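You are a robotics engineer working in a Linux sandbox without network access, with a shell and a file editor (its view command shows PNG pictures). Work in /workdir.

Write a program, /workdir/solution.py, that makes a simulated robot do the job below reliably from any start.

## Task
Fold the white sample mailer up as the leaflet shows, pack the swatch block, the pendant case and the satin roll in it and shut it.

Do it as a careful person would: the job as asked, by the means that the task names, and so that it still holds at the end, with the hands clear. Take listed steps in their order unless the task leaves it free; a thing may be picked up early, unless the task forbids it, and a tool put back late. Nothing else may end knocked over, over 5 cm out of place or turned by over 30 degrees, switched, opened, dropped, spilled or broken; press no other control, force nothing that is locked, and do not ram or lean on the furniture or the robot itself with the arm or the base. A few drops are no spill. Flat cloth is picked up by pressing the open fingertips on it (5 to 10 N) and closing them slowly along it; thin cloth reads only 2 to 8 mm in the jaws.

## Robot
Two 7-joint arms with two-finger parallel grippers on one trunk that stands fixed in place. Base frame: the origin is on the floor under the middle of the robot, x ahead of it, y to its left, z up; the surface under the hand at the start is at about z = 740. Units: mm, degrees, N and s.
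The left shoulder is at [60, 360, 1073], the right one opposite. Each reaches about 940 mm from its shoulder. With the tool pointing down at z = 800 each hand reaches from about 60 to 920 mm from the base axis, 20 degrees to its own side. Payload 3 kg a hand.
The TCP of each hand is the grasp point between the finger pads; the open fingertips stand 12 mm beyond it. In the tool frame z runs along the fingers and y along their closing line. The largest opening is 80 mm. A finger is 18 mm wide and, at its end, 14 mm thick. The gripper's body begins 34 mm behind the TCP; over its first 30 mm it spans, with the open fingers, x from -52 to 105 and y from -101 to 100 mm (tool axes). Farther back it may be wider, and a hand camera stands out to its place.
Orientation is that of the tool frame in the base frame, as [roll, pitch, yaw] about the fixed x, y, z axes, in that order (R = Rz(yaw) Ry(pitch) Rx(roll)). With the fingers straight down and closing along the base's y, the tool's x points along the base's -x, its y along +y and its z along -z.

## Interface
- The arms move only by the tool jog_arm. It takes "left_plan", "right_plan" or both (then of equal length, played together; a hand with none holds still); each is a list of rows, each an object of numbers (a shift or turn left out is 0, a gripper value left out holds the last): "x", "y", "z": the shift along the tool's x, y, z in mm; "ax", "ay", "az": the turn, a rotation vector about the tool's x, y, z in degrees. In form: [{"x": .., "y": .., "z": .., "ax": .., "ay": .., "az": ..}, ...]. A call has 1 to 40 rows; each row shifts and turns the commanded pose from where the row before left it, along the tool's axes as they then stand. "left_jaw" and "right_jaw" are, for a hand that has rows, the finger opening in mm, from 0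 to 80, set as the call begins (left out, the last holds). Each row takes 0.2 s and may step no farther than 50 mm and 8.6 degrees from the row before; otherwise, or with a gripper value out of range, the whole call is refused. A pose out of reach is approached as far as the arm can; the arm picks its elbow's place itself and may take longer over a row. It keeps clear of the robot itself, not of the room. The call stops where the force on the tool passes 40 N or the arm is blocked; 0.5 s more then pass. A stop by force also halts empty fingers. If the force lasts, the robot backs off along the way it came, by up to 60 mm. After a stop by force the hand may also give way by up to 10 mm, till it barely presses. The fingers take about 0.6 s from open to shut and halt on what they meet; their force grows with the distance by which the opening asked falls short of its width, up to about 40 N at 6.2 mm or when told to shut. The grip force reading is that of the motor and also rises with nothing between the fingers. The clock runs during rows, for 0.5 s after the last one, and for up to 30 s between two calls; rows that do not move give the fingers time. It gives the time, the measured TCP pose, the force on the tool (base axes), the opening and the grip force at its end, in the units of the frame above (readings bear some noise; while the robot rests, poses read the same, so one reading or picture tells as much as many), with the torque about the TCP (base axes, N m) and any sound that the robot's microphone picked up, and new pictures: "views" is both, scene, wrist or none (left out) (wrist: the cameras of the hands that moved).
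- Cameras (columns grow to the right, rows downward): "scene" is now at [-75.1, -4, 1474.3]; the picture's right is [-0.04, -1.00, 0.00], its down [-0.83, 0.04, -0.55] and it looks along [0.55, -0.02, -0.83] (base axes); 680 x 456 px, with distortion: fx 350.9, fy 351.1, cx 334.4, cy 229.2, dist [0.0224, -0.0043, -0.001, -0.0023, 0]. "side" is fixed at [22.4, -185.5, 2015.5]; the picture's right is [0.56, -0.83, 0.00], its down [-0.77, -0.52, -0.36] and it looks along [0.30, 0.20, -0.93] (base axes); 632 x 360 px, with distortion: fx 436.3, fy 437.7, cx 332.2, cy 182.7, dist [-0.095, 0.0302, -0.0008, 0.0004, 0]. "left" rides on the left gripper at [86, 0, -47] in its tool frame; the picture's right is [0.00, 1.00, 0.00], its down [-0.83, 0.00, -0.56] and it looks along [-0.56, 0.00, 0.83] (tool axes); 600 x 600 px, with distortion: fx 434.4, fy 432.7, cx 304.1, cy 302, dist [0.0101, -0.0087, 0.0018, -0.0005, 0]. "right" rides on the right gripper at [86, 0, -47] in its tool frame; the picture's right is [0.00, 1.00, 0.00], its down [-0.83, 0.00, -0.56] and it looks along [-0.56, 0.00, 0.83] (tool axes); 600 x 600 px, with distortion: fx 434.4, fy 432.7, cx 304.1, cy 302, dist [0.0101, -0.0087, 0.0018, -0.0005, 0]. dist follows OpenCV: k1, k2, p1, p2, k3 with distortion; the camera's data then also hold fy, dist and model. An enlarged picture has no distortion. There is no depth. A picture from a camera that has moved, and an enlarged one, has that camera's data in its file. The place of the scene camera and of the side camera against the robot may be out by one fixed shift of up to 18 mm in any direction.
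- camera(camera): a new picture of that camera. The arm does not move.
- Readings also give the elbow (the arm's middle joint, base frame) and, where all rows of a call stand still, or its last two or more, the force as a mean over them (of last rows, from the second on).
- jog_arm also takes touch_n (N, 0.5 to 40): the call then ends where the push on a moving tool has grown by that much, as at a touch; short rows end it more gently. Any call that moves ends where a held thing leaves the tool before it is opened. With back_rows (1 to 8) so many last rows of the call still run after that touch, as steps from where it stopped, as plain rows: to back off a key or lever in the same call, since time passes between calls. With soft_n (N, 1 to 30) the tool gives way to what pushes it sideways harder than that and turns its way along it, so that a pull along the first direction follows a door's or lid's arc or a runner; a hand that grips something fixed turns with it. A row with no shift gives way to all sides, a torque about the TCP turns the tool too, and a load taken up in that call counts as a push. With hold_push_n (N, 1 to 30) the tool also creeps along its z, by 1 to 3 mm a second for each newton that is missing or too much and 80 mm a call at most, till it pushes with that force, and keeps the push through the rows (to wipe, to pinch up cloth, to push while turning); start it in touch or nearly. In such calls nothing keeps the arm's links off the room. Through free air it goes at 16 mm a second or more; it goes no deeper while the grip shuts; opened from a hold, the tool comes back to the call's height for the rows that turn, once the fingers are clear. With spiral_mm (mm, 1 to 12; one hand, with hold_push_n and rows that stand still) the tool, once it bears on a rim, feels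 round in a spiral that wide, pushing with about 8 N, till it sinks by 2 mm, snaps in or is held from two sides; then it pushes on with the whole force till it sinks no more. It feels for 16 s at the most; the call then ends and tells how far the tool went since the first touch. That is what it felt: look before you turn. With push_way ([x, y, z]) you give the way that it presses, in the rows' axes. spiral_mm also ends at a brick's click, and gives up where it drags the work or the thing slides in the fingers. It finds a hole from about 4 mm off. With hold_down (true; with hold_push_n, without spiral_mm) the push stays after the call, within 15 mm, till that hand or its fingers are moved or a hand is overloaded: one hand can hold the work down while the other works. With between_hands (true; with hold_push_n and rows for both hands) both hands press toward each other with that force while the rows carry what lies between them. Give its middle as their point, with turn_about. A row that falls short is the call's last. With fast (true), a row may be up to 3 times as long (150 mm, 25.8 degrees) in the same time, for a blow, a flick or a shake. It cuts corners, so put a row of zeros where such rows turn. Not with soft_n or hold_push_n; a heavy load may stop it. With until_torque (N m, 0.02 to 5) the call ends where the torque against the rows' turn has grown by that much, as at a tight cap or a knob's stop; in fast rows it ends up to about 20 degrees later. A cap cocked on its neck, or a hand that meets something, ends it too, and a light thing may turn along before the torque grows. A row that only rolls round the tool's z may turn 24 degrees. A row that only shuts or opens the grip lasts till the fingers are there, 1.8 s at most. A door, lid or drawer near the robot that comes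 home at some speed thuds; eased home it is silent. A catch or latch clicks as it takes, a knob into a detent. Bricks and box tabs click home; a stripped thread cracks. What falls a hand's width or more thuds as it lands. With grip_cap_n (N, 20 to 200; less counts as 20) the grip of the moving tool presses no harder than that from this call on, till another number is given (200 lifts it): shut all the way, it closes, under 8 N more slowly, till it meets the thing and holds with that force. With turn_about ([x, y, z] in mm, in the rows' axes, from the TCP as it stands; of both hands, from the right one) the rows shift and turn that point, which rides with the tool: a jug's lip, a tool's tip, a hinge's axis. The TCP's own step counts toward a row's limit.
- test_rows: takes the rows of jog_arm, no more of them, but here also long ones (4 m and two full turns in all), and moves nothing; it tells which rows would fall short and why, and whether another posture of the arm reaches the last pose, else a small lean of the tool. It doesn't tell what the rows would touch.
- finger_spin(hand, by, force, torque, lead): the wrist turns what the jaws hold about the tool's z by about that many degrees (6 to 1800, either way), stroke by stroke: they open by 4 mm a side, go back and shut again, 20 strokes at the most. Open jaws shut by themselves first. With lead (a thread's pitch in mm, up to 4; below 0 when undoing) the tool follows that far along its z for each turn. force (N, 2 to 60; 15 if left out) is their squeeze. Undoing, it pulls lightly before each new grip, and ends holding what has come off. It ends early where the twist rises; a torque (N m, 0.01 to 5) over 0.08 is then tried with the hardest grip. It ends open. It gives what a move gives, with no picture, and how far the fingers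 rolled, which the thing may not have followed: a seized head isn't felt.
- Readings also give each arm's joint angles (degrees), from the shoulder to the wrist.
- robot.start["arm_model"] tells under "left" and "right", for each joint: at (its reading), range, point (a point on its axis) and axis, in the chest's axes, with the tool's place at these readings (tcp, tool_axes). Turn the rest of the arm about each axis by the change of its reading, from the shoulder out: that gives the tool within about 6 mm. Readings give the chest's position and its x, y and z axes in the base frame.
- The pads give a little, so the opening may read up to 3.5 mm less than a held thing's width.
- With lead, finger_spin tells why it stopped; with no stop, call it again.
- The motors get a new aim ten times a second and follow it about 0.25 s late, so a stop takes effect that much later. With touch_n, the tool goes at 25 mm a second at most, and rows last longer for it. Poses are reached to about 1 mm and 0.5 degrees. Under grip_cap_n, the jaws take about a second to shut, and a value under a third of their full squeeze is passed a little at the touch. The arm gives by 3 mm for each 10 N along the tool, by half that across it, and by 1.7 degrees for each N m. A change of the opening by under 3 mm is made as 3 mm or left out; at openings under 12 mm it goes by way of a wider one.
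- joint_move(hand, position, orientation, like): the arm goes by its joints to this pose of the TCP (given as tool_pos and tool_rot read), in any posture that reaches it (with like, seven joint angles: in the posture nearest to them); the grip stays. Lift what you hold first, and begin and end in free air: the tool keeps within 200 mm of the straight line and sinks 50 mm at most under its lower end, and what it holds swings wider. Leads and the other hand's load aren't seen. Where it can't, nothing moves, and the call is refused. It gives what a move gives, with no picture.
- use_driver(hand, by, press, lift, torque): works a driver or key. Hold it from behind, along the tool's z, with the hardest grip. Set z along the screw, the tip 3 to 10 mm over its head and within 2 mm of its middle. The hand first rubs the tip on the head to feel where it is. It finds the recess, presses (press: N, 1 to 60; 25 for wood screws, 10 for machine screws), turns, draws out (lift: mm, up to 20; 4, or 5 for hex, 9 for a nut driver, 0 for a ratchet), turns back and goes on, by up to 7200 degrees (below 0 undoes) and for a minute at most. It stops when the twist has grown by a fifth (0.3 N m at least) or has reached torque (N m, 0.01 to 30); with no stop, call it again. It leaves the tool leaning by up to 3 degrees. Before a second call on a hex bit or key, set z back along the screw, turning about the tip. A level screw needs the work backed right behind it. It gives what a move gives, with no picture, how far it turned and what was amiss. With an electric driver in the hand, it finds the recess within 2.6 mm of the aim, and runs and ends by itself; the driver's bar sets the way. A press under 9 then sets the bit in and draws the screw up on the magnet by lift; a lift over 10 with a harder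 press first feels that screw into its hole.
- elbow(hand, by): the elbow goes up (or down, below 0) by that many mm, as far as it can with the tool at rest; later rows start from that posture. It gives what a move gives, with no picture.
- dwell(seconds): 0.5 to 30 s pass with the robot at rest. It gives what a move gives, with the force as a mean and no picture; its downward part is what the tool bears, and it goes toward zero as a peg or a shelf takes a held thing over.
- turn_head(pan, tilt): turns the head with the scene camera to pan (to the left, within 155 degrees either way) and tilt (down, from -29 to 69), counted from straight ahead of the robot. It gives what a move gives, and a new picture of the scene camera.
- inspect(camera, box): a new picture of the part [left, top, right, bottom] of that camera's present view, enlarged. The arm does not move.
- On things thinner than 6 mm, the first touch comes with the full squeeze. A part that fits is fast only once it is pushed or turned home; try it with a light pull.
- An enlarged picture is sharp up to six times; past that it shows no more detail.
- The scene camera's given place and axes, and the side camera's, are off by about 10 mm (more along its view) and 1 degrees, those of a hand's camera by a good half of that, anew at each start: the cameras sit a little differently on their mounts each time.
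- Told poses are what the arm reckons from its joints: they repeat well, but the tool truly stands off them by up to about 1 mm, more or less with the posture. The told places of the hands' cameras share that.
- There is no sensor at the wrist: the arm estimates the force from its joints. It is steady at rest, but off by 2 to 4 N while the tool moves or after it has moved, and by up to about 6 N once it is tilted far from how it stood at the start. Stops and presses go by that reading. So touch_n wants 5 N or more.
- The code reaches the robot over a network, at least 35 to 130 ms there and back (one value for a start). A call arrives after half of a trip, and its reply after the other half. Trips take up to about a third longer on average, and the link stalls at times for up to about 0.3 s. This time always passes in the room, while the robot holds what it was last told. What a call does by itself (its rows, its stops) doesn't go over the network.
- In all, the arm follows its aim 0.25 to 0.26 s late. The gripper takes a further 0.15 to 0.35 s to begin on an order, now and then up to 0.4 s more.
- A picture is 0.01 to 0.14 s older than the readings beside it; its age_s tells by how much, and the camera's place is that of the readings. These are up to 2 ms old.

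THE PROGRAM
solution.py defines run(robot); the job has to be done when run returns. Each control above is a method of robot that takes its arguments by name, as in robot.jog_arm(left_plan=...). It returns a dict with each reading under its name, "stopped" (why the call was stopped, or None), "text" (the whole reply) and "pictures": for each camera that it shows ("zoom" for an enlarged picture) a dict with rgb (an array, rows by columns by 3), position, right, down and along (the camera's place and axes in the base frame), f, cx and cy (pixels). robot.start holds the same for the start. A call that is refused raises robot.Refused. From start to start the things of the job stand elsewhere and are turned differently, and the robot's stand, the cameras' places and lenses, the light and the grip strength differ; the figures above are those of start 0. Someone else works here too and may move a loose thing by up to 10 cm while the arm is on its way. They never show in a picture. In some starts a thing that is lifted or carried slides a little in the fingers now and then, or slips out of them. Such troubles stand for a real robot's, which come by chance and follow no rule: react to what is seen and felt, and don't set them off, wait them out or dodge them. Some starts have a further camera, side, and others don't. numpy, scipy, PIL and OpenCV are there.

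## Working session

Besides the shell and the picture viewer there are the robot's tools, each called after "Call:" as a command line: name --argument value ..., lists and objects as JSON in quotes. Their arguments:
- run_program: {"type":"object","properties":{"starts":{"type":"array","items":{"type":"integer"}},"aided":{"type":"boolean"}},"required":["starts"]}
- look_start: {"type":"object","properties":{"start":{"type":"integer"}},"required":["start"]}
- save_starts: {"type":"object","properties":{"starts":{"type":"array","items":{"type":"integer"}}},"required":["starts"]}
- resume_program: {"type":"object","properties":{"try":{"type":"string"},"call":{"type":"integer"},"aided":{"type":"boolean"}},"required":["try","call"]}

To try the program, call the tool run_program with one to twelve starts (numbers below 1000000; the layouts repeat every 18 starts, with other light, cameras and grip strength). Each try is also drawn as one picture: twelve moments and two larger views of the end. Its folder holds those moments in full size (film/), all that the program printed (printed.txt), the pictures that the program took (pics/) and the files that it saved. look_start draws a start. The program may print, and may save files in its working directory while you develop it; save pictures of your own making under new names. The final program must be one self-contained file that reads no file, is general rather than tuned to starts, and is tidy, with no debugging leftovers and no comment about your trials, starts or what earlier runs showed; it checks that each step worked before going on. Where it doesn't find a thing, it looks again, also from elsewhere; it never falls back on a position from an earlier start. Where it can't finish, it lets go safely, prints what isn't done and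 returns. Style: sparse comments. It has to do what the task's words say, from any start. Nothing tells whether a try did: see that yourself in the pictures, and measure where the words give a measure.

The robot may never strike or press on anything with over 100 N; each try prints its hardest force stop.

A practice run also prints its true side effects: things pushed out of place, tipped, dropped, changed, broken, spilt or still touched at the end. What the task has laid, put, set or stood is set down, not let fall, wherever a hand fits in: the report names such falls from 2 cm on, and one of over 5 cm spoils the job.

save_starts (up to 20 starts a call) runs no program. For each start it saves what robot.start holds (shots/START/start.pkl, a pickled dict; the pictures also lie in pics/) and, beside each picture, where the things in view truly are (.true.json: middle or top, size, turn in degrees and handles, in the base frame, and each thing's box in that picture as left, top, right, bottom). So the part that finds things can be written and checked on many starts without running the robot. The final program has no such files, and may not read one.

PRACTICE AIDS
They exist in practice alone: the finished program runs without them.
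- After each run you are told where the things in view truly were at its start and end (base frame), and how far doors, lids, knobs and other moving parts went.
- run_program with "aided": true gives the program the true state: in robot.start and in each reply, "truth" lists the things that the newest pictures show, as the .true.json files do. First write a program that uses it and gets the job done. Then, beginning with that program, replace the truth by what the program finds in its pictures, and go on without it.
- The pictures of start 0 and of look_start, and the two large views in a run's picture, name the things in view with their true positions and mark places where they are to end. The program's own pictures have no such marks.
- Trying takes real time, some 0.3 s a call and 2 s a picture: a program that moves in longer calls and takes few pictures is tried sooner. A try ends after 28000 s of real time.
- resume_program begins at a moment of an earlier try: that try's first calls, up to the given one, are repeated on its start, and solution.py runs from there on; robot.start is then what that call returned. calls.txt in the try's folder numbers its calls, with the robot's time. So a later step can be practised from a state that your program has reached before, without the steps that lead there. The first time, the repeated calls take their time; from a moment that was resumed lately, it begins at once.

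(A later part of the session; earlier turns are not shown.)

```bash
cd /workdir; cat fin/f_fold.py
```

```text
# ---------------------------------------------------------------- folding the walls

SKIM = .8


def pin_for_front(left, right, box):
    """The right hand goes down first, as it has to pass under the left arm."""
    at = box.poser(down(0, 0, 1), (0, -14, 12))
    hold = box.pose((-25, 15, 3), leaning(-90, -35), (-6, 0, 12))
    right.jaws(0)
    right.travel(at(100, -150, 150), [at(40, -130, 0), at(40, -30, 10)])
    right.go(at(40, -135, 30 if box.folds['front'] < 20 else 70))
    left.jaws(80)
    left.travel(raised(hold, 200), [hold])
    left.pin(hold, 25, drag=box.R @ vec(0, -.3, 0))


def fold_front(left, right, box):
    """Scoops the front wall off the table and bends it well past upright, as it springs back."""
    u, nail = 40, (0, -14, 12)
    at = box.poser(down(0, 0, 1), nail)

    def arc(angle, radius, lean):
        return box.pose((u, -71.5 - radius * cos(angle), floor + radius * sin(angle)),
                        down(0, np.clip((angle - 45) * .3, 0, 12), lean), nail)

    floor = right.feel(at(u, -132, 0)) - SKIM
    right.go(at(u, -132, floor + 7), at(u, -129, floor + 7), at(u, -129, floor))
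    right.go(at(u, -120, floor), step=3)
    radius = -75.5 - right.tip(box, nail)[1]
    right.go(arc(0, radius, 1), step=3)
    right.go(*[arc(a, radius, 1) for a in range(4, 46, 4)])
    right.go(*[arc(a, 52 - a / 10, (45 - a) / 4) for a in range(50, 91, 8)],
             *[arc(a, 43.5, -12) for a in range(98, 131, 8)])
    left.lift(30)
    left.go(box.pose((-100, 150, 200), leaning(-90, -35), (-6, 0, 12)), step=45)
    right.go(box.pose((u, -39, 10), down(0, 12, -8), nail), step=2, touch_n=14)
    _, v, w = right.tip(box, nail)
    reached = math.degrees(math.atan2(w - floor, -71.5 - v))
    right.go(*[arc(a, 43.5, -10) for a in np.arange(reached - 4, 66, -6)], arc(66, 80, -10))


def pin_for_back(right, box):
    at = box.poser(leaning(-90, 25), (6, 0, 12))
    right.jaws(0)
    right.travel(at(-20, -44, 123), [at(-20, -44, 3)])
    right.go(at(-20, -25, 80), at(-20, -32, 20))
    right.pin(at(-20, -44, 3), 22, drag=box.R @ vec(0, .2, 0))


def fold_back(left, right, box):
    """Lifts the lid and the back wall as one, then bends the wall past upright by itself."""
    scoop = box.poser(down(180, 0, -1), (0, -14, 12))
    edge, floor = (-9, 0, 12), 0

    def at(v, w, lean):
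        return box.pose((0, v, floor + w), leaning(90, lean), edge)

    def arc(angle, radius, lean, under=0):
        return at(71.5 + radius * cos(angle) - under * sin(lean), radius * sin(angle) - under * cos(lean), lean)

    def swing(angle, radius):
        return scoop(0, 71.5 + radius * cos(angle), floor + radius * sin(angle))

    left.jaws(0)
    left.travel(scoop(0, 318, 150), [scoop(0, 318, 0), arc(70, 120, 50), arc(88, 43, 42), arc(138, 43, 10)])
    left.go(scoop(0, 318, 30))
    floor = .4 + left.feel(scoop(0, 318, 0))
    left.go(scoop(0, 318, floor + 7), scoop(0, 316, floor + 7), scoop(0, 316, floor - 1))
    left.go(raised(swing(0, 236), -1), step=3)
    # A first lift leaves the lid off the table, so that the fingers can get under it.
    left.go(*[swing(a, 236 - .16 * a) for a in range(2, 31, 2)])
    left.go(*[swing(a, 239 - .26 * a) for a in range(28, 9, -3)])
    left.go(scoop(0, 314, floor + 40), step=3)
    left.go(scoop(0, 330, 45), at(335, 40, 18), at(325, 8, 18))
    left.go(arc(6, 236, 18, 17), step=8)
    left.go(*[arc(a, 236 - .12 * a, min(58, 6 + 2 * a), 17) for a in range(8, 31, 2)])
    left.go(arc(40, 213, 66), arc(50, 211, 70), arc(60, 208, 74), arc(71, 205, 76), step=12)
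    left.go(arc(70, 165, 76), arc(69, 120, 64), arc(70, 80, 55), step=10)
    left.go(at(106, 74, 40), at(113, 68, 25), at(112, 45, 25), step=10)
    left.go(at(108, 31, 25), at(95, 35, 34), arc(68, 42, 37), arc(80, 42, 39), arc(95, 42, 36), arc(110, 42, 30),
            arc(118, 41.5, 25), arc(124, 39.5, 22), step=8)
    left.go(*[arc(a, 40, 22 - .4 * (a - 124)) for a in range(126, 150, 2)], touch_n=10)
    _, v, w = left.tip(box, edge)
    reached = math.degrees(math.atan2(w - floor, v - 71.5))
    left.go(*[arc(a, 41, min(42, 14 + .6 * (140 - a))) for a in np.arange(reached - 4, 68, -4)],
            at(150, 50, 42), at(220, 150, 20))
    away = box.poser(leaning(-90, 25), (6, 0, 12))
    right.lift(14)
    right.go(away(-20, -32, 20), away(-20, -25, 80), away(-20, -60, 120))


# ---------------------------------------------------------------- ears and sides

def on_ear(side, end, wall, angle, along, behind):
    """A point behind an ear of the front (end -1) or back (end 1) wall, at mid height."""
    inward = along * sin(angle) - behind * cos(angle)
    return vec(side * (104.7 + along * cos(angle) + behind * sin(angle)),
               end * (71.5 + 30 * cos(wall) - inward * sin(wall)), 1.5 + 30 * sin(wall) + inward * cos(wall))


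def back_ear_path(side, box):
    """Ways to get behind the ear, to sweep it round and to leave it, with one of the open fingers."""
    wall, finger, corner = box.folds['back'], (0, side * 54, 12), (-9, side * 54, 12)

    def early(angle):
        lean = np.interp(angle, (0, 45, 90), (25, 18, 12))
        R = mirrored(side, -angle, lean * cos(angle) + angle / 18, -lean * sin(angle))
        return box.pose(on_ear(side, 1, wall, angle, 56, 2), R, finger)

    def late(angle, shift=0):
        R = mirrored(side, -90, 5, -np.interp(angle, (90, 150), (12, 18)))
        return box.pose(on_ear(side, 1, wall, angle, 50, 1.5) + shift, R, corner)

    start = on_ear(side, 1, wall, 0, 56, 16)
    return ([box.pose(start + (side * u, 0, w), mirrored(side, 0, 25), finger) for u, w in ((30, 40), (30, 0), (0, 0))],
            [early(a) for a in range(0, 91, 15)] + [late(a) for a in np.linspace(100, 172, 8)],
            [late(a) for a in (*np.linspace(164, 80, 12), 62)] + [late(62, vec(side * 15, 0, 55))])


def front_ear_path(side, box):
    wall = box.folds['front']
    R = mirrored(side, -90, 5, np.clip((90 - wall) * .45, 0, 8))

    def arc(angle, slack=0, shift=0):
        behind = 9 * abs(cos(angle)) + 7 * abs(sin(angle)) + 1.5 + slack
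        point = on_ear(side, -1, wall, angle, np.interp(angle, (130, 170), (50, 46)), behind)
        return box.pose(point + shift, R, (0, side * 47, 12))

    return ([arc(0, 16, vec(side * u, 0, w)) for u, w in ((20, 60), (20, 0), (0, 0))],
            [arc(a) for a in np.linspace(0, 172, 15)],
            [arc(a) for a in (*np.linspace(164, 80, 12), 66)] + [arc(66, 0, vec(side * 15, 0, 55))])


def fold_ears(hand, paths):
    hand.jaws(80)
    approach, sweep, _ = paths[0]
    hand.travel(raised(approach[0], 60), approach + sweep[::2])
    for approach, sweep, retreat in paths:
        hand.go(*approach)
        hand.go(*sweep, step=10)
        hand.go(*retreat, step=8)


def pin_side(hand, box):
    at = box.poser(mirrored(hand.side, -90, 8))
    hand.jaws(0)
    hand.travel(at(hand.side * 150, 0, 130), [at(hand.side * 135, 0, 3)])
    hand.go(at(hand.side * 135, 0, 80))
    hand.pin(at(hand.side * 135, 0, 3), 20)


def unpin_side(hand, box):
    hand.lift(14)
    hand.go(box.pose((hand.side * 190, 0, 110), mirrored(hand.side, -90, 8)))


def pin_ears(left, box):
    """Presses both left ears down, which holds the front and back walls upright."""
    at = box.poser(down(180, 0, 3))
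    left.jaws(80)
    left.travel(at(-170, 0, 130), [at(-94, 0, 48)])
    left.go(at(-106, 5, 95), at(-106, 12, 70))
    left.go(at(-106, 12, 52), step=2, touch_n=5)
    left.slide(box.R @ vec(0, -16, 0), 8, hold_push_n=12)
    for gap in range(73, 37, -7):
        left.slide(box.R @ vec(2, .5, 0), 5, jaw=gap, hold_push_n=22)
    left.stay(5, hold_push_n=22, hold_down=True)


def unpin_ears(left, box):
    at = box.poser(down(180))
    left.lift(12)
    left.go(at(-100, -5, 70), at(-110, -30, 90), at(-190, -30, 120))


def at_side(hand, box, u, w, lean=0, across=0):
    """A pose at the middle of the hand's own side, for a point across the fingertips toward the box."""
    side = hand.side
    return box.pose((side * u, 4 - 4 * side, w), mirrored(side, -90, lean), (0, side * across, 12))


def scoop_side(hand, box):
    """Scoops a flat side up and pushes it over the ears."""
    def at(u, w, lean=-1, across=14):
        return at_side(hand, box, u, floor + w, lean, across)

    def arc(angle, radius, lean=-1, across=14, hinge=.4):
        return at(108 + radius * cos(angle), hinge + radius * sin(angle), lean, across)

    floor = 0
    hand.jaws(0)
    hand.travel(at(200, 120), [at(228, 0), at(99, 13, 0, 5)])
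    hand.go(at(200, 90), at(230, 30))
    floor = hand.feel(at(228, 0))
    hand.go(at(228, 7), at(226, 7), at(226, -SKIM))
    hand.go(at(217.5, -SKIM), step=3)
    # A first lift leaves the edge off the table, so that the fingertip can get under it.
    hand.go(*[at(u, w) for u, w in ((216.8, 2), (215.5, 7), (213, 15), (208.5, 26), (203, 37))])
    hand.go(*[at(u, w) for u, w in ((206, 33), (209, 28), (212, 23), (215, 19), (218, 16), (221, 14), (226, 13))])
    hand.go(at(226, .3), at(217, .3), *[arc(a, r) for a, r in ((3, 107.5), (8, 106), (15, 104), (22, 102.5))])
    hand.go(*[arc(a, 101) for a in (30, 38, *range(44, 77, 8))])
    hand.stay(5, jaw=56)
    hand.go(*[arc(a, 101, .3 * (a - 76), 42) for a in (94, 100)])
    hand.go(*[arc(a, 50, 8, 42, 54.5) for a in range(118, 151, 8)])
    hand.go(*[arc(a, 50, 10, 42, 54.5) for a in range(158, 183, 8)])


def catch_side(hand, box):
    """Pushes a side that has sprung half open back over the ears."""
    def on_inner_wall(folds):
        outer, roof, inner = np.cumsum(folds)
        u = 108 + 53 * cos(outer) + 7 * cos(roof) + 36 * cos(inner) + 8 * sin(inner)
        w = 1.5 + 53 * sin(outer) + 7 * sin(roof) + 36 * sin(inner) - 1.5 * cos(inner)
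        return at_side(hand, box, u, w, 10, 47)

    way = [on_inner_wall(folds) for folds in np.linspace([box.folds[n] for n in WALLS[hand.name]], (82, 82, 42), 8)]
    start = way[0][0] + box.R @ vec(20 * hand.side, 0, 25), way[0][1]
    hand.jaws(80)
    hand.travel(raised(start, 30), [way[0], way[-1]])
    hand.go(start, *way, step=8)
    for gap in (68, 56):
        hand.go(*[at_side(hand, box, 74, 45, 10, gap / 2)] * 3, jaw=gap)


def roll_side(hand, box):
    """Rolls a side over the ears and down inside them, ending astride it."""
    outer, roof, _ = (box.folds[name] for name in WALLS[hand.name])
    (scoop_side if outer < 30 or roof < 30 else catch_side)(hand, box)
    hand.go(at_side(hand, box, 74, 43.3, 10, 28), step=5)
    for gap, u, w, lean in ((44, 75, 34.3, 7), (35, 77, 22.3, 3), (28, 83, 16.3, 1), (22, 87.8, 17.3, 0),
                            (18, 91.8, 18.8, 0), (14, 95.8, 19.8, 0)):
        hand.go(*[at_side(hand, box, u, w, lean, gap / 2)] * 3, jaw=gap, jolts=True)
    hand.go(at_side(hand, box, 104.7, 19.8), jolts=True)


def straddle_side(hand, box):
    hand.jaws(34)
    hand.travel(at_side(hand, box, 102, 80), [at_side(hand, box, 102, 12)])
    if hand.go(at_side(hand, box, 102, 20), step=5, touch_n=10):
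        raise Trouble('something is in the way of taking the side wall')
    hand.jaws(14)


def seat_side(hand, box, clicks):
    """A pinch brings the tabs over their slots; as it is loosened, the palm presses the wall home."""
    for pinch, lean in ((6, 0), (6, -2), (4, 0), (8, -2), (4, -2)):
        hand.go(at_side(hand, box, 104.7, 15, lean), step=4)
        hand.stay(8, jaw=pinch, jolts=True)
        if not 7.5 < hand.gap < 14:
            raise Trouble(f'the {hand.name} side is not rolled over its ears')
        hand.stay(8, hold_push_n=22, jolts=True)
        hand.stay(8, jaw=15, hold_push_n=22, jolts=True)
        hand.stay(5, jaw=15, hold_push_n=28, jolts=True)
        if hand.rig.clicks >= clicks or hand.tip(box)[2] < 10.3:
            return
        hand.lift(20)
    raise Trouble(f'the tabs of the {hand.name} side do not go home')


def clamp_side(hand, box):
    """Takes the double wall near the front, out of the other hand's way, and holds the box by it."""
    def at(w):
        return box.pose((hand.side * 104.5, -52, w), mirrored(hand.side, -90))

    hand.jaws(30)
    hand.travel(at(70), [at(11)])
    if hand.go(at(14), step=5, touch_n=10):
        raise Trouble('something is in the way of taking the side wall')
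    hand.go(at(11))
    hand.stay(3, hold_push_n=8)
    if not 7 < hand.jaws(0, cap=20) < 12:
        raise Trouble('the side wall is not between the fingers')
    hand.stay(5, hold_push_n=18, hold_down=True)


def release_side(hand, rise=90):
    hand.aim = hand.pose
    hand.jaws(30)
    hand.lift(rise, step=45)


# ---------------------------------------------------------------- the lid

LID, TUCK = 139.2, 46.5


def lid_hinge(box):
    return vec(0, 71.5 + 52.8 * cos(box.folds['back']), 1.5 + 52.8 * sin(box.folds['back']))


def lid_lean(box):
    """The lid's lean from upright toward the front."""
    return box.folds['back'] + box.folds['lid'] - 90


def lid_axes(lean):
    """Along a panel that leans so far, and out of its inner face."""
    return vec(0, -sin(lean), cos(lean)), vec(0, -cos(lean), -sin(lean))


def fold_wings(rig, box):
    """Both hands work as mirror images, so that their pushes on the light box cancel."""
    along, inner = lid_axes(lid_lean(box))

    def pose(side, u, ahead, angle, up, tool_point):
        out = side * U * cos(angle) + inner * sin(angle)
        return box.pose(lid_hinge(box) + side * u * U + ahead * inner + up * along,
                        axes(-cos(28) * out - sin(28) * along, along), tool_point)

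    def grip(side, angle, depth):
        return pose(side, 97.3 + depth * cos(angle), depth * sin(angle), angle, 100, TIP)

    def push(side, u, ahead, gap):
        return pose(side, u, ahead - gap / 2, 0, 106, (9, 0, 12))

    def go(kind, *rows, **options):
        rig.move({hand: [kind(hand.side, *row) for row in rows] for hand in rig.hands}, **options)

    for hand in rig.hands[::-1]:
        s = hand.side
        hand.jaws(50)
        hand.travel(raised(grip(s, 0, 68), 40), [grip(s, 0, 22), grip(s, 55, 22), push(s, 72, 4, 6)])
    go(grip, (0, 68), (0, 22))
    go(grip, *[(0, 22)] * 8, jaw=0, grip_cap_n=20)
    if not all(1.5 < hand.gap < 5 for hand in rig.hands):
        raise Trouble('a wing is not between the fingers')
    go(grip, *[(a, 22) for a in range(5, 56, 5)])
    go(grip, *[(a, 22) for a in (50, 45, 40, 35, 30, 30, 30)])
    go(grip, *[(30, 22)] * 3, jaw=36)
    go(grip, (30, 62))
    # The front finger rolls the wing round, then the jaws press it flat on the lid.
    go(push, (152, 15, 36), (137, 15, 36))
    go(push, (132, 18, 36), (127, 24, 36), (120, 29.5, 36), (110, 33, 36), (99, 33.5, 36), (90, 32.5, 36), step=6)
    go(push, (90, 28, 30), (90, 28, 30), (82, 27.5, 30), jaw=30, step=4)
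    go(push, (82, 20, 22), (82, 20, 22), (70, 19.5, 22), jaw=22, step=4)
    go(push, (70, 10, 12), (70, 10, 12), *[(70, 3, 5)] * 6, jaw=0, step=4)
    go(push, *[(70, 10, 12)] * 4, jaw=12)
    go(push, (70, 20, 22), (70, 20, 22), (82, 20, 22), jaw=22, step=4)
    go(push, (82, 28, 30), (82, 28, 30), (90, 28, 30), (100, 28, 30), (112, 28, 30), jaw=30, step=3)
    go(push, (165, 28, 30))


def pin_box(right, box):
    at = box.poser(leaning(0, 42))
    right.jaws(0)
    right.travel(at(170, 0, 150), [at(110.5, 0, 55)])
    right.go(at(110.5, 0, 65))
    right.go(at(110.5, 0, 48), step=2, touch_n=6)
    right.keep_pressing(20, box.R @ vec(-.05, 0, -1), rows=5)
    if abs(right.tip(box)[2] - 53) > 7:
        raise Trouble('the side wall is not under the fingertips')


def unpin_box(right, box):
    right.lift(14)
    right.go(box.pose((170, 0, 130), leaning(0, 42)))


def on_lid(box, lean, along=LID):
    return lid_hinge(box) + 35 * U + along * lid_axes(lean)[0]


def bend_tuck(left, box):
    """Takes the tuck flap, stands the lid upright by it, and starts the flap's crease."""
    lean, bend = lid_lean(box), box.folds['tuck']

    def grip(lean, bend, depth=18):
        along = lid_axes(lean + bend)[0]
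        return box.pose(on_lid(box, lean) + depth * along, axes(-along, -U))

    def sweep(start, end):
        count = int(np.abs(np.subtract(end, start)).max() / 4) + 2
        left.go(*[grip(*row) for row in np.linspace(start, end, count)])

    left.jaws(60)
    left.travel(grip(lean, bend, 110), [grip(lean, bend), grip(15, 0), grip(-4, 55)])
    left.go(grip(lean, bend, 80), grip(lean, bend))
    if not 1.5 < left.jaws(0, cap=20) < 5:
        raise Trouble('the tuck flap is not between the fingers')
    beyond = -.8 * lean
    sweep((lean, bend), (beyond, bend))
    sweep((beyond, bend), (-4, bend))
    sweep((-4, bend), (-4, 55))
    sweep((-4, 55), (0, 27))
    left.jaws(46)
    left.go(grip(0, 27, 62))


def shut_lid(left, box):
    """Two fingers astride the tuck's crease keep it bent while the lid comes down."""
    gap = 46

    def on_end(lean, bend, above=0):
        along, inner = lid_axes(lean + bend)
        return box.pose(on_lid(box, lean) + TUCK * along - 1.5 * sin(bend) * inner + above * W,
                        down(180, 0, 15), (0, -gap / 2 - 7, 12))

    def astride(lean, bend, depth):
        along, inner = lid_axes(lean + bend)
        slant = math.degrees(math.asin((depth * sin(bend) + 1.5 - 1.5 * cos(bend)) / gap))
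        return box.pose(on_lid(box, lean) + depth * along - 1.5 * inner,
                        down(180, 0, 90 - lean - slant), (0, -gap / 2, 12))

    def on_top(lean, slant, above=0):
        return box.pose(on_lid(box, lean, 95) - (1.5 + above) * lid_axes(lean)[1],
                        down(180, 0, 90 - lean - slant), (0, gap / 2, 12))

    lean, bend = lid_lean(box), box.folds['tuck']
    way = [(17, 82, 38), (22, 90, 36), (28, 96, 33), (35, 102, 31), (42, 107, 28)]
    left.jaws(gap)
    if lean + bend < 70:
        left.travel(on_end(lean, bend, 40), [on_end(lean, bend), astride(*way[0]), on_top(90, 2)])
        left.go(on_end(lean, bend, 3))
        left.go(*[on_end(*row) for row in np.linspace((lean, bend), (max(12, lean + 3), 72), 5)], step=8)
    else:
        left.travel(raised(astride(lean, bend, 36), 50), [astride(lean, bend, 36), on_top(90, 2)])
        left.go(*[astride(*row) for row in np.linspace((lean, bend, 36), (lean + 4, max(bend, 90), 34), 4)], step=8)
    left.go(*[astride(*row) for row in way if row[0] > lean + 4] or [left.aim], step=8)
    for bend in (117, 125):
        left.go(astride(50, bend - 4, 27), astride(57, bend - 2, 26), astride(65, bend, 25), step=8)
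        if not left.go(astride(71, bend, 24), astride(77, bend, 21), step=3, touch_n=10):
            break
        left.go(astride(65, bend, 25), astride(57, bend - 2, 26), step=8)
    else:
        raise Trouble('the tuck flap does not get in behind the front wall')
    left.go(on_top(78, 20), on_top(79, 10), on_top(81, 2), step=5)
    left.go(on_top(86, 2), on_top(92, 2), step=4)
    left.go(on_top(90, 2), on_top(90, 2, 30), on_top(90, 2, 100))
```

```bash
cd /workdir; cat fin/h_job.py
```

```text
# ---------------------------------------------------------------- the job

class Job:
    def __init__(self, robot):
        self.rig = Rig(robot)
        self.left, self.right = self.rig.hands
        self.box, self.spots, self.carton, self.depth = None, {}, None, None

    def steps(self):
        return [('find the blank and the samples', self.survey),
                ('fold the front wall up', self.raise_front),
                ('fold the back wall up', self.raise_back),
                ('fold the ears in and lock the right side', self.lock_right),
                ('lock the left side', self.lock_left),
                ('pack the samples', self.pack_all),
                ('fold the wings of the lid', self.bend_wings),
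                ('shut the lid', self.shut)]

    def persist(self, action, check, tries=3):
        """Repeats the action till the check after it is passed."""
        for _ in range(tries):
            try:
                action()
                self.rig.park()
            except Trouble as trouble:
                print('Backing out:', trouble)
                self.back_out()
            passed = check()
            self.rig.park()
            if passed:
                return
        raise Trouble('it did not work in several tries')

    def back_out(self):
        """Lets go of whatever the hands hold or press, and draws them out."""
        for hand in self.rig.hands:
            try:
                hand.aim = hand.pose
                if hand.aim[0][2] < SAFE - 50:
                    if 1 < hand.gap < 60:
                        hand.jaws(hand.gap + 16)
                    hand.slide(-40 * hand.aim[1][:, 2], 4)
            except Trouble as trouble:
                print('While letting go:', trouble)
        for hand in sorted(self.rig.hands * 2, key=lambda hand: -hand.aim[0][2]):
            try:
                hand.park()
            except Trouble as trouble:
                print('While parking:', trouble)

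    # Looking

    def assume(self, names, angle):
        self.box = self.box.folded(dict.fromkeys(names, angle))

    def look(self, unknown=(), loose=(), hand=None, target=(0, 0, 0), least=.4, **place):
        """Measures the mailer's place and the named creases with a hand's camera."""
        hand, unknown = hand or self.left, dict(unknown)
        for swing in (0, 0, 20, -20):
            try:
                view = hand.view_from(self.box, target, swing=swing, **place)
            except Trouble:
                place = {}
                continue
            box, fit = fit_mailer(view, self.box, unknown, loose)
            if fit < .6:
                box, fit = max((box, fit), fit_mailer(view, self.box, unknown, loose, 130, 32), key=lambda f: f[1])
            if fit > least:
                shift, self.box = math.dist(box.centre, self.box.centre), box
                if shift < 50:
                    return view
        raise Trouble('the mailer cannot be made out')

    def look_at_side(self, hand, unknown=(), loose=()):
        self.look(unknown, loose, hand, (60 * hand.side, 0, 0), bearing=90 - 90 * hand.side, tilt=25, distance=380)

    def confirm(self):
        """Checks with the head camera that the mailer has not been moved since the last look."""
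        view = self.rig.view('scene')
        box = search_mailer(view, self.box, 110, 5, range(-20, 21, 5))
        there, here = (support(view, place, window=3)[0] for place in (box, self.box))
        if math.dist(box.centre, self.box.centre) > 12 and there > 1.2 * here:
            raise Trouble('the mailer has been moved')

    def survey(self):
        self.rig.park()
        pan, tilt = self.rig.now['head pan, tilt']
        for turned in (0, 15, -15):
            if turned:
                self.rig.call('turn_head', pan=pan + turned, tilt=tilt)
            view = self.rig.view('scene')
            rough = search_mailer(view, Mailer((450, 130), -90), 260, 12, range(-180, 180, 5))
            blank, fit = fit_mailer(view, rough, {})
            if fit > .35 and self.calibrate(blank):
                break
        else:
            raise Trouble('the blank is not to be seen')
        self.carton = carton_bounds(self.rig.view('scene'), self.box)
        for sample in SAMPLES:
            self.find(sample)
        x = self.box.centre[0]
        self.depth = np.clip(460, x - 15, x + 105)

    def calibrate(self, blank):
        """The flat blank, seen from several sides, tells how each camera sits."""
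        views, self.rig.corrections = [], {}
        for hand, places in ((self.right, ((0, 20, 25), (70, 20, -25))), (self.left, ((-80, 15, -25), (80, 15, 25)))):
            for offset, tilt, swing in places:
                bearing = blank.bearing(hand.arm.shoulder) + offset
                view = hand.view_from(blank, (0, 80, 0), bearing, tilt, swing=swing)
                if not views:
                    blank = fit_mailer(view, blank, {}, reach=60)[0]
                views.append((hand.name, view))
            hand.park()
        blank, corrections = calibrate(views, blank)
        scene = self.rig.view('scene')
        seen = fit_mailer(scene, blank, {}, reach=60)[0]
        if min(quality(view, blank) for _, view in views) < .6:
            return False
        self.box, self.rig.corrections = blank, corrections | {'scene': align(scene, seen, blank)}
        return True

    def find(self, sample):
        """Finds a sample roughly: with the head camera, or else from above with a hand's."""
        self.rig.park()
        spot = spot_by_colour(self.rig.view('scene'), sample, TABLE + 24)
        for hand, x, y in ((self.right, 450, -230), (self.left, 450, 200), (self.right, 620, -100), (self.right, 300, -100)):
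            if spot is None:
                spot = spot_by_colour(hand.view_from(Frame((x, y), 0), (0, 0, 0)), sample, TABLE + 24)
                hand.park()
        if spot is None:
            raise Trouble(f'the {sample.name} is not to be seen')
        self.spots[sample] = spot

    # Folding

    def station(self, width, reach, most_turn, room):
        """A y and yaw for the mailer: in the right arm's reach, beside the samples, with room (u, v) to the carton."""
        def cost(place):
            u, v, _ = Frame((self.depth, place[0]), place[1]).local(self.carton).T
            return 20 * max(0, np.minimum(room[0] - u, room[1] - v).max()) + place[0] - 4 * place[1]

        x, y, _ = self.right.arm.shoulder
        farthest = y + math.sqrt(reach ** 2 - (self.depth - x) ** 2)
        nearest = min(farthest, max(200, *[spot.centre[1] + 75 + width for spot in self.spots.values()]))
        return min(((y, yaw) for y in np.linspace(nearest, farthest, 12) for yaw in range(-90, -91 - most_turn, -5)),
                   key=cost)

    def carry(self, y, yaw, unknown=(), loose=(), target=(0, 0, 0)):
        """Moves the mailer by its front wall to where both hands can do the next step."""
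        goal = Frame((self.depth, y), yaw)

        def action():
            hand, start = self.right, self.box
            slant = np.clip((90 - start.folds['front']) / 13, 0, 1)
            handle, R = vec(30, -71.5 - 5.5 * slant, 0), down(0, 0, -6 * slant)
            begin, end = start.point(handle), goal.point(handle)
            # While it lies flat, the blank is first drawn away from the samples, to have room to turn.
            clear = vec(begin[0] + 10, max(begin[1] + 70, end[1] + 60), TABLE) if start.folds['back'] < 30 else begin
            way = [Frame(clear + t * (end - clear), start.yaw + t * wrap(yaw - start.yaw)).pose((0, 0, 33.5), R)
                   for t in np.linspace(0, 1, 13)]
            grip = start.pose(handle + (0, 0, 32), R)
            hand.jaws(50)
            hand.travel(raised(grip, 66), way[::6])
            hand.go(raised(grip, 30))
            if hand.go(grip, step=5, touch_n=10) or not 1.5 < hand.jaws(0, cap=20) < 5:
                raise Trouble('the front wall is not between the fingers')
            try:
                hand.go(*way, raised(way[-1], -1.5), step=15, twist=3, carrying=True)
            finally:
                spin = hand.pose[1] @ grip[1].T
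                self.box = start.moved(hand.pose[0] + spin @ (start.centre - grip[0]),
                                       start.yaw + math.degrees(math.atan2(spin[1, 0], spin[0, 0])))
            hand.jaws(30)
            hand.lift(56, step=30)

        def arrived():
            return math.dist(self.box.centre, goal.centre) < 30 and abs(wrap(self.box.yaw - yaw)) < 6

        def check():
            self.look(unknown, loose, target=target)
            return arrived()

        if not arrived():
            self.persist(action, check)

    def raise_front(self):
        def action():
            pin_for_front(self.left, self.right, self.box)
            self.confirm()
            fold_front(self.left, self.right, self.box)
            self.assume(['front'], 77)

        def check():
            self.look({'front': (0, 110)}, target=(0, 80, 0))
            return self.box.folds['front'] > 65

        self.persist(action, check)

    def raise_back(self):
        def action():
            pin_for_back(self.right, self.box)
            self.confirm()
            fold_back(self.left, self.right, self.box)
            self.assume(['back'], 66)

        def check():
            self.look({'back': (0, 100), 'lid': (-20, 25)}, ['front', 'tuck'])
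            return self.box.folds['back'] > 56

        self.carry(np.clip(self.box.centre[1] + 5, 100, 260), -15, loose=['front'], target=(0, 80, 0))
        self.persist(action, check)

    def tuck_ears(self, hand, unknown, loose):
        back, front = EARS[hand.name]
        for _ in range(3):
            todo = [path(hand.side, self.box) for ear, path in ((back, back_ear_path), (front, front_ear_path))
                    if self.box.folds[ear] < 72]
            if not todo:
                return
            fold_ears(hand, todo)
            self.assume([back, front], 89)
            self.look_at_side(hand, unknown | {back: (0, 130), front: (0, 130)}, loose)
        raise Trouble(f'the {hand.name} ears do not stay in')

    def lock(self, hand, roll):
        """Rolls a side over, unless it stands already, and presses its two tabs home."""
        outer, roof, inner = WALLS[hand.name]
        clicks, seated = self.rig.clicks + 2, False

        def action():
            nonlocal seated
            if self.box.folds[outer] > 70:
                straddle_side(hand, self.box)
            else:
                roll()
            self.assume(WALLS[hand.name] + EARS['left'] + EARS['right'] + ['front', 'back'], 89)
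            self.assume(['lid'], -18)
            seat_side(hand, self.box, clicks)
            seated = True
            release_side(hand)
            hand.park()

        def check():
            self.look_at_side(hand, {'back': (50, 92), 'front': (55, 92), 'lid': (-45, 10),
                                     outer: (0, 92), roof: (0, 92), inner: (0, 110)}, ['tuck'])
            if self.box.folds[outer] <= 70:
                return False
            self.assume(WALLS[hand.name] + EARS[hand.name], 90)
            return seated

        self.persist(action, check)

    def lock_right(self):
        left, right = self.rig.hands

        def roll():
            flat = self.box.folds['right outer'] < 20
            if flat:
                pin_side(right, self.box)
            self.look_at_side(left, dict.fromkeys(EARS['left'], (0, 130)), ['back', 'front', 'lid', 'tuck'])
            if flat and math.dist(right.tip(self.box), (135, 0, 3)) > 20:
                raise Trouble('the mailer has been moved')
            self.tuck_ears(left, {'front': (55, 90), 'back': (40, 90)}, ['lid', 'tuck'])
            pin_ears(left, self.box)
            if flat:
                unpin_side(right, self.box)
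            self.box = self.box.folded({'front': 90, 'back': 90, 'lid': -33} | dict.fromkeys(EARS['left'], 102))
            ears = dict.fromkeys(EARS['right'] * flat, (0, 130))
            self.look_at_side(right, {'front': (55, 92), 'back': (50, 92), 'lid': (-45, 10)} | ears, ['tuck'])
            if min(self.box.folds['front'], self.box.folds['back']) < 80:
                raise Trouble('an ear has slipped from under the fingers')
            self.assume(['front', 'back'], 90)
            self.tuck_ears(right, {}, ['lid', 'tuck'])
            roll_side(right, self.box)
            unpin_ears(left, self.box)

        self.carry(*self.station(275, 800, 10, (355, 215)), {'back': (45, 80)}, ['front', 'lid', 'tuck'])
        self.lock(right, roll)

    def lock_left(self):
        left, right = self.rig.hands

        def roll():
            clamp_side(right, self.box)
            ears = EARS['left'] * (self.box.folds['left outer'] < 20)
            self.look_at_side(left, dict.fromkeys(ears, (0, 130)), ['lid', 'tuck'])
            self.tuck_ears(left, {}, ['lid', 'tuck'])
            roll_side(left, self.box)
            release_side(right, 16)

        self.lock(left, roll)

    # Packing

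    def plan_grasp(self, sample):
        """The hand and heading that reach the sample and its berth, with most room for the fingers."""
        spot = self.spots[sample]
        around = np.vstack([self.box.place(EDGE_PANEL, EDGE_POINT), self.carton]
                           + [other.rim_at(place) for other, place in self.spots.items() if other is not sample])

        def cost(choice):
            hand, heading = choice
            room = clearance(grasp_pose(sample, spot, heading), sample.width + 16, around)
            return abs(wrap(heading - self.box.yaw + 90)) - 40 * min(room, 9) + 150 * (hand is self.left)

        headings = (spot.yaw if sample.symmetry else self.box.yaw) + np.arange(0, 360, sample.symmetry or 30)
        for hand, heading in sorted(((hand, heading) for hand in self.rig.hands for heading in headings), key=cost):
            grasp = grasp_pose(sample, spot, heading)
            way = way_to_berth(sample, grasp, self.box)
            if hand.reaches(raised(grasp, 160), grasp, *way):
                return hand, heading, way
        raise Trouble(f'the {sample.name} is out of reach')

    def sight(self, view, sample):
        rough = spot_by_colour(view, sample, TABLE + 24)
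        return rough and spot_by_marking(view, sample, rough)

    def approach(self, sample):
        """Hovers over the sample till two looks agree on where it lies."""
        self.find(sample)
        for _ in range(4):
            hand, heading, way = self.plan_grasp(sample)
            self.rig.hands[hand is self.left].park()
            hand.jaws(80)
            grasp = grasp_pose(sample, self.spots[sample], heading)
            hand.travel(raised(grasp, 160), [grasp, *way])
            for height, tolerance in ((100, 40), (None, 8)):
                before, spot = self.spots[sample], self.sight(self.rig.view(hand.name), sample)
                if spot is None:
                    self.find(sample)
                    break
                self.spots[sample], grasp = spot, grasp_pose(sample, spot, heading)
                if math.dist(spot.centre, before.centre) > tolerance:
                    break
                if height is None:
                    return hand, grasp
                hand.go(raised(grasp, height), step=45)
        raise Trouble(f'the {sample.name} cannot be made out')

    def pack(self, sample):
        def action():
            hand, grasp = self.approach(sample)
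            pick(hand, sample, grasp)
            way = way_to_berth(sample, grasp, self.box)
            try:
                hand.go(*way[:-4], carrying=True)
                self.confirm()
                hand.go(*way[-4:], carrying=True)
                set_down(hand, sample, self.box)
            except Trouble:
                put_back(hand, sample, grasp, way)
                raise

        self.persist(action, lambda: sample not in self.unpacked(), tries=4)

    def unpacked(self):
        view = self.look({'lid': (-45, 10)}, ['tuck'])
        missing = []
        for sample in SAMPLES:
            spot = self.sight(view, sample)
            self.spots[sample] = spot or self.spots[sample]
            if not (spot and lies_packed(sample, spot, self.box)):
                missing.append(sample)
        return missing

    def pack_all(self):
        self.carry(*self.station(180, 722, 30, (460, 215)), {'lid': (-45, 10)}, ['tuck'])
        for sample in SAMPLES:
            self.pack(sample)

    # Shutting

    def bend_wings(self):
        def action():
            fold_wings(self.rig, self.box)
            self.assume(WINGS, 95)

        def check():
            self.look({'lid': (-45, 20)} | dict.fromkeys(WINGS, (0, 130)), ['tuck'])
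            return min(self.box.folds[wing] for wing in WINGS) > 84

        self.persist(action, check)

    def shut(self):
        def action():
            pin_box(self.right, self.box)
            if self.box.folds['tuck'] < 18:
                bend_tuck(self.left, self.box)
                self.box = self.box.folded({'lid': 90 - self.box.folds['back'], 'tuck': 27})
            shut_lid(self.left, self.box)
            unpin_box(self.right, self.box)
            self.assume(['lid', 'tuck'], 90)

        def check():
            self.look({'lid': (-30, 90), 'tuck': (0, 100)}, least=.58, bearing=180, tilt=45, distance=380)
            return self.box.folds['lid'] > 84

        self.persist(action, check)


def run(robot):
    job = Job(robot)
    steps = job.steps()
    for index, (_, step) in enumerate(steps):
        try:
            step()
        except Trouble as trouble:
            job.back_out()
            print(f'Stopped: {trouble}. Not done: ' + '; '.join(name for name, _ in steps[index:]) + '.')
            return
    print('The mailer is folded, packed and shut.')
```

```bash
cd /workdir; cat fin/g_pack.py fin/z_dev.py fin/x_common.py fin/lg; W=170 fin/lg 102 'x' | head -5; ls runs | tail -8
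```

```text
# ---------------------------------------------------------------- packing

FLOOR = 3
OVER_WALL = 76


def grasp_pose(sample, spot, heading):
    """The heading is the base-frame direction of the hand's camera; it snaps to the sample's sides."""
    relative = heading - spot.yaw
    if sample.symmetry:
        relative -= wrap(relative, sample.symmetry)
    return spot.pose((0, 0, spot.top - TABLE - sample.grip_depth), leaning(relative, sample.lean))


def berth_poser(sample, box):
    return box.poser(leaning(-90, sample.lean))


def way_to_berth(sample, grasp, box):
    """Low over the table to a place beside the box, then over the wall, clear of the open lid."""
    at = berth_poser(sample, box)
    u, v, _ = box.local(grasp[0])
    height = box.local(grasp[0] + grasp[1] @ TIP)[2]
    if u > 200:
        low = raised(grasp, 42 - height)
        gate = at(np.clip(u, 250, 330), -45, 42)
        way = [low, (gate[0], grasp[1]), gate, at(190, -40, OVER_WALL)]
    else:
        way = [raised(grasp, 42 - height), raised(grasp, OVER_WALL - height)]
    u, v = sample.berth
    return way + [at(u, min(v, -10) - 10, OVER_WALL), at(u, v - 5, 70), at(u, v, 45)]


def pick(hand, sample, grasp):
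    hand.jaws(sample.width + 16)
    hand.go(raised(grasp, 25), step=45)
    if hand.go(grasp, step=4, touch_n=10):
        raise Trouble(f'something is in the way of taking the {sample.name}')
    if abs(hand.jaws(0, cap=20) - sample.width + 1) > 4:
        raise Trouble(f'the {sample.name} is not between the fingers')


def set_down(hand, sample, box):
    """Lowers the sample by touch; if it meets another first, tries a little farther along."""
    at, u = berth_poser(sample, box), sample.berth[0]
    resting = FLOOR + Sample.HEIGHT - sample.grip_depth
    for shift in (0, 6, -6):
        v = sample.berth[1] + shift * np.sign(sample.berth[1])
        hand.go(at(u, v, resting + 24), carrying=True)
        hand.go(at(u, v, resting - 4), step=2, touch_n=7, carrying=True)
        if hand.tip(box)[2] < resting + 10:
            hand.jaws(sample.width + 8)
            hand.go(at(u, v, 45), at(u, v - 10, 75), at(u, min(v, 0) - 25, 130))
            return
        hand.lift(10)
    raise Trouble(f'there is no room for the {sample.name}')


def put_back(hand, sample, grasp, way):
    """Takes a sample that is still in the fingers back to where it came from."""
    hand.aim = hand.pose
    if abs(hand.gap - sample.width + 1) < 5:
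        nearest = min(range(len(way)), key=lambda k: math.dist(way[k][0], hand.aim[0]))
        hand.go(*way[nearest::-1], raised(grasp, 12), carrying=True)
        hand.go(raised(grasp, -4), step=2, touch_n=7, carrying=True)


def lies_packed(sample, spot, box):
    """Flat on the floor, and clear of where the wings and the tuck flap come down."""
    u, v, w = box.local(sample.rim_at(spot)).T
    return np.abs(u).max() < 86 and -56 < v.min() and v.max() < 66 and w[0] < FLOOR + Sample.HEIGHT + 9




# ======== development harness (not part of the final file)
import json, pickle, time, builtins
np.set_printoptions(precision=1, suppress=True, linewidth=200)
LOG = open('log.txt', 'w')
D = dict(n=0, truth={}, rig=None, job=None)
def log(*a): builtins.print(D['n'], *a, file=LOG, flush=True)
def print(*a): log('PRINT', *a); builtins.print(*a)
TN = {'front': 'front wall', 'back': 'back wall', 'lid': 'lid', 'tuck': 'tuck flap'}
SN = {'front': 'F', 'back': 'B', 'lid': 'lid', 'tuck': 'tuck'}
for s_ in HANDS:
    for a_, b_, c_ in (('front ear', 'front ear', 'fe'), ('back ear', 'back ear', 'be'), ('wing', 'lid wing', 'w'), ('outer', 'outer wall', 'o'), ('roof', 'wall top', 't'), ('inner', 'inner wall', 'i')):
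        TN[f'{s_} {a_}'] = f'{s_} {b_}'; SN[f'{s_} {a_}'] = s_[0].upper() + c_
_call = Rig.call
def call(self, name, **k):
    D['n'] += 1
    try: r = _call(self, name, **k)
    except Trouble as e: log('REFUSED', e, k.get('hand'), np.round(k.get('position', 0))); raise
    for t in r.get('truth') or []: D['truth'][t['name'].replace('white sample mailer', 'm').strip()] = dict(t, n=D['n'])
    if r.get('stopped') and 'as much as' not in r['stopped']: log('STOP', r['stopped'][:90])
    if r.get('heard'): log('HEARD', r['heard'])
    if 'out of reach' in r['text']: log('SHORT', [l for l in r['text'].split('\n') if 'out of reach' in l])
    if name == 'camera': D['pic'] = (k['camera'], r['pictures'][k['camera']])
    return r
Rig.call = call
def state():
    j = D['job']; b = j.box
    return dict(box=b and [list(b.centre[:2]), b.yaw, b.folds], corr={k: list(v) for k, v in j.rig.corrections.items()}, depth=j.depth,
                spots={s.name: [list(p.centre[:2]), p.yaw, p.top, p.sure] for s, p in j.spots.items()}, carton=None if j.carton is None else j.carton[j.carton[:, 2] == 750, :2].round().tolist())
EXTRA = ('locked',)
def dump(tag, **k):
    pickle.dump(dict(pic=D['pic'][1], hand=D['pic'][0], tag=tag, truth=D['truth'], state=state(), last={a: b for a, b in D['job'].rig.now.items() if a not in ('pictures', 'truth')}, **k), open(f"{D['n']:03d}_{tag}.pkl", 'wb'))
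_fit = fit_mailer
def fit_mailer(view, guess, unknown, loose=(), reach=30, turn_reach=6):
    t0 = time.time(); m, q = _fit(view, guess, unknown, loose, reach, turn_reach); T = D['truth']; o = ''
    dump('fit', guess=[list(guess.centre[:2]), guess.yaw, guess.folds], unknown=dict(unknown), loose=list(loose))
    if 'm' in T: o = 'err %s %.1f' % (m.local(T['m']['centre'])[:2] * -1, wrap(m.yaw - T['m']['yaw']))
    for k in NAMES[1:]:
        t = T.get('m ' + TN[k]); fresh = t and t['n'] == D['n']
        if (k in unknown or k in loose) and (k != 'tuck' or abs(m.folds[k]) > 3) or fresh and abs(t['now'] - m.folds[k]) > 4: o += f" {SN[k]} {m.folds[k]:.0f}" + (f"/{t['now']:.0f}" if fresh else '')
    log('FIT', D['pic'][0], 'q%.2f' % q, m.centre[:2].round(), round(m.yaw), 'mv', guess.local(m.centre)[:2].round(), o)
    return m, q
_marking = spot_by_marking
def spot_by_marking(view, sample, rough):
    s = _marking(view, sample, rough); t = D['truth'].get(sample.name); dump('spot')
    log('SPOT', sample.name[:6], s.centre[:2].round(), 'top %.0f' % s.top, '' if s.sure else 'ROUGH', 'box', D['job'].box.local(s.centre)[:2].round(),
        'err %s %.0f a %.0f' % ((s.centre - t['centre'])[:2], s.top - t['centre'][2] - 9, wrap(s.yaw - t['yaw'], sample.symmetry or 1)) if t else '')
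    return s
_confirm = Job.confirm
def confirm(self):
    try: _confirm(self)
    finally: dump('confirm')
Job.confirm = confirm
def traced(f):
    def g(*a, **k):
        j = D['job']; log('>', f.__name__, *[x.name for x in a if isinstance(x, (Hand, Sample))], *[round(x) for x in a if isinstance(x, (int, float))])
        builtins.print(D['n'], f.__name__, json.dumps(state(), default=float), file=STATES, flush=True)
        r = f(*a, **k)
        if f.__name__ in DETAIL: log('  <', f.__name__, r, *[(h.name[0], h.tip(j.box).round(1).tolist(), h.gap) for h in a if isinstance(h, Hand)])
        return r
    g.__name__ = f.__name__
    return g
STATES = open('states.txt', 'w')
DETAIL = ('seat_side', 'roll_side', 'pin_ears', 'pin_box', 'pick', 'clamp_side')
for f_ in 'pin_for_front fold_front pin_for_back fold_back fold_ears pin_side pin_ears roll_side catch_side straddle_side seat_side clamp_side unpin_ears pick set_down fold_wings pin_box bend_tuck shut_lid'.split():
    if f_ in globals(): globals()[f_] = traced(globals()[f_])
for f_ in 'raise_front raise_back lock_right lock_left pack_all pack bend_wings shut carry'.split(): setattr(Job, f_, traced(getattr(Job, f_)))
_init = Job.__init__
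def init(self, robot):
    if 'arm_model' not in robot.start: robot.start['arm_model'] = MODEL
    _init(self, robot); D['job'] = self
    if STATE:
        self.box = Mailer(*STATE['box']); self.depth = STATE['depth']; self.rig.corrections = {k: np.array(v) for k, v in STATE['corr'].items()}
        self.spots = {s: Spot(*STATE['spots'][s.name]) for s in SAMPLES if s.name in STATE['spots']}; D['n'] = CALL; self.carton = np.array([(*p, TABLE + w) for p in STATE.get('carton') or [(9999, 9999)] for w in range(10, 240, 25)])
Job.__init__ = init
_steps = Job.steps
def steps(self):
    S = _steps(self); N = [f.__name__ for _, f in S]
    return S[N.index(FIRST) if FIRST else 0:N.index(LAST) + 1 if LAST else None]
Job.steps = steps

def rep(tag='', cams=('scene', 'side')):
    j = D['job']; n0 = D['n']
    for c in cams:
        try: j.rig.call('camera', camera=c)
        except Exception: pass
    T = D['truth']; o = ''
    for k in NAMES[1:]:
        t = T.get('m ' + TN[k])
        if t and t['n'] > n0 and abs(t['now']) > 2 and (k in WATCH or abs(t['now'] - 90) > 3): o += f" {SN[k]}={t['now']:.1f}"
    log(tag, '|', o, '| m', j.box.local(T['m']['centre'])[:2], *[(h.name[0], (np.array(j.rig.now[h.name + '_force']) @ j.box.R).round().tolist(), h.tip(j.box).round(1).tolist(), h.gap) for h in j.rig.hands if h.pose[0][2] < 1030])
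WATCH = ('lid', 'tuck')
def watch(hand):
    go = hand.go
    def g(*p, **k):
        r = go(*p, **k); rep(len(p)); return r
    hand.go = g
#!/bin/bash
cd /workdir; for d in $(ls -d runs/* | tail -${1:-1}); do echo == $d $(tail -1 $d/calls.txt); grep -E "${2:-.}" $d/log.txt | cut -c1-${W:-230}; done
== runs/019_start3 33 25.4 s camera
== runs/020_start3 75 73.7 s jog_arm
   box moved [-0.2  1.   0. ] 0.0
   box moved [-0.4  2.   0. ] 0.0
   box moved [-7.3  0.6  0. ] -1.0
097_start15
098_start15
099_start15
100_start2
101_start2
102_start15
102_start2
102_start4
```

```bash
cd /workdir; awk '$1>=150 && $1<=260' runs/102_start2/log.txt | cut -c1-220 | head -130
```

```text
152 FIT left q0.93 [457. 326.] -90 mv [-0. -0.] err [0.7 0.2] 0.1 F 74/77 B 60/60 lid -0/-0 Lfe 1 Lbe -1
152 > fold_ears left
166 FIT left q0.91 [457. 326.] -90 mv [0. 0.] err [1.1 0.4] 0.2 F 66/70 B 58/58 lid -1/-0 Lfe 87/87 Lbe 88
166 > pin_ears left
180   < pin_ears None ('l', [-95.7, 0.1, 50.1], 37.4)
186 FIT right q0.89 [458. 326.] -90 mv [0. 0.] err [ 1.2 -0.2] 0.0 F 85/88 B 89/89 lid -31/-31 Rfe 1 Rbe -1
186 > fold_ears right
200 FIT right q0.85 [458. 326.] -90 mv [-0.  0.] err [ 0.9 -0.2] -0.1 lid -33/-33 Rfe 89/87 Rbe 89/88
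200 > roll_side right
225   < roll_side None ('r', [105.3, -0.0, 18.8], 14.0)
225 > unpin_ears left
227 > seat_side right 2
229 PRINT Backing out: the right side is not rolled over its ears
240 FIT right q0.65 [450. 327.] -90 mv [-1. -8.] err [-0.1 -8.8] 0.5 F 84/77 B 50/65 lid 1/-15 Ro 77/0 Rt 0/8 Ri 110/-1
242 > straddle_side right
247 > seat_side right 2
249 PRINT Backing out: the right side is not rolled over its ears
256 FIT right q0.68 [471. 327.] -91 mv [ 0. 21.] err [ 0.1 11.9] -0.7 F 57/77 B 80/64 lid -30/-15 Ro 77/0 Rt -0/8 Ri 80/-1
258 > straddle_side right
```

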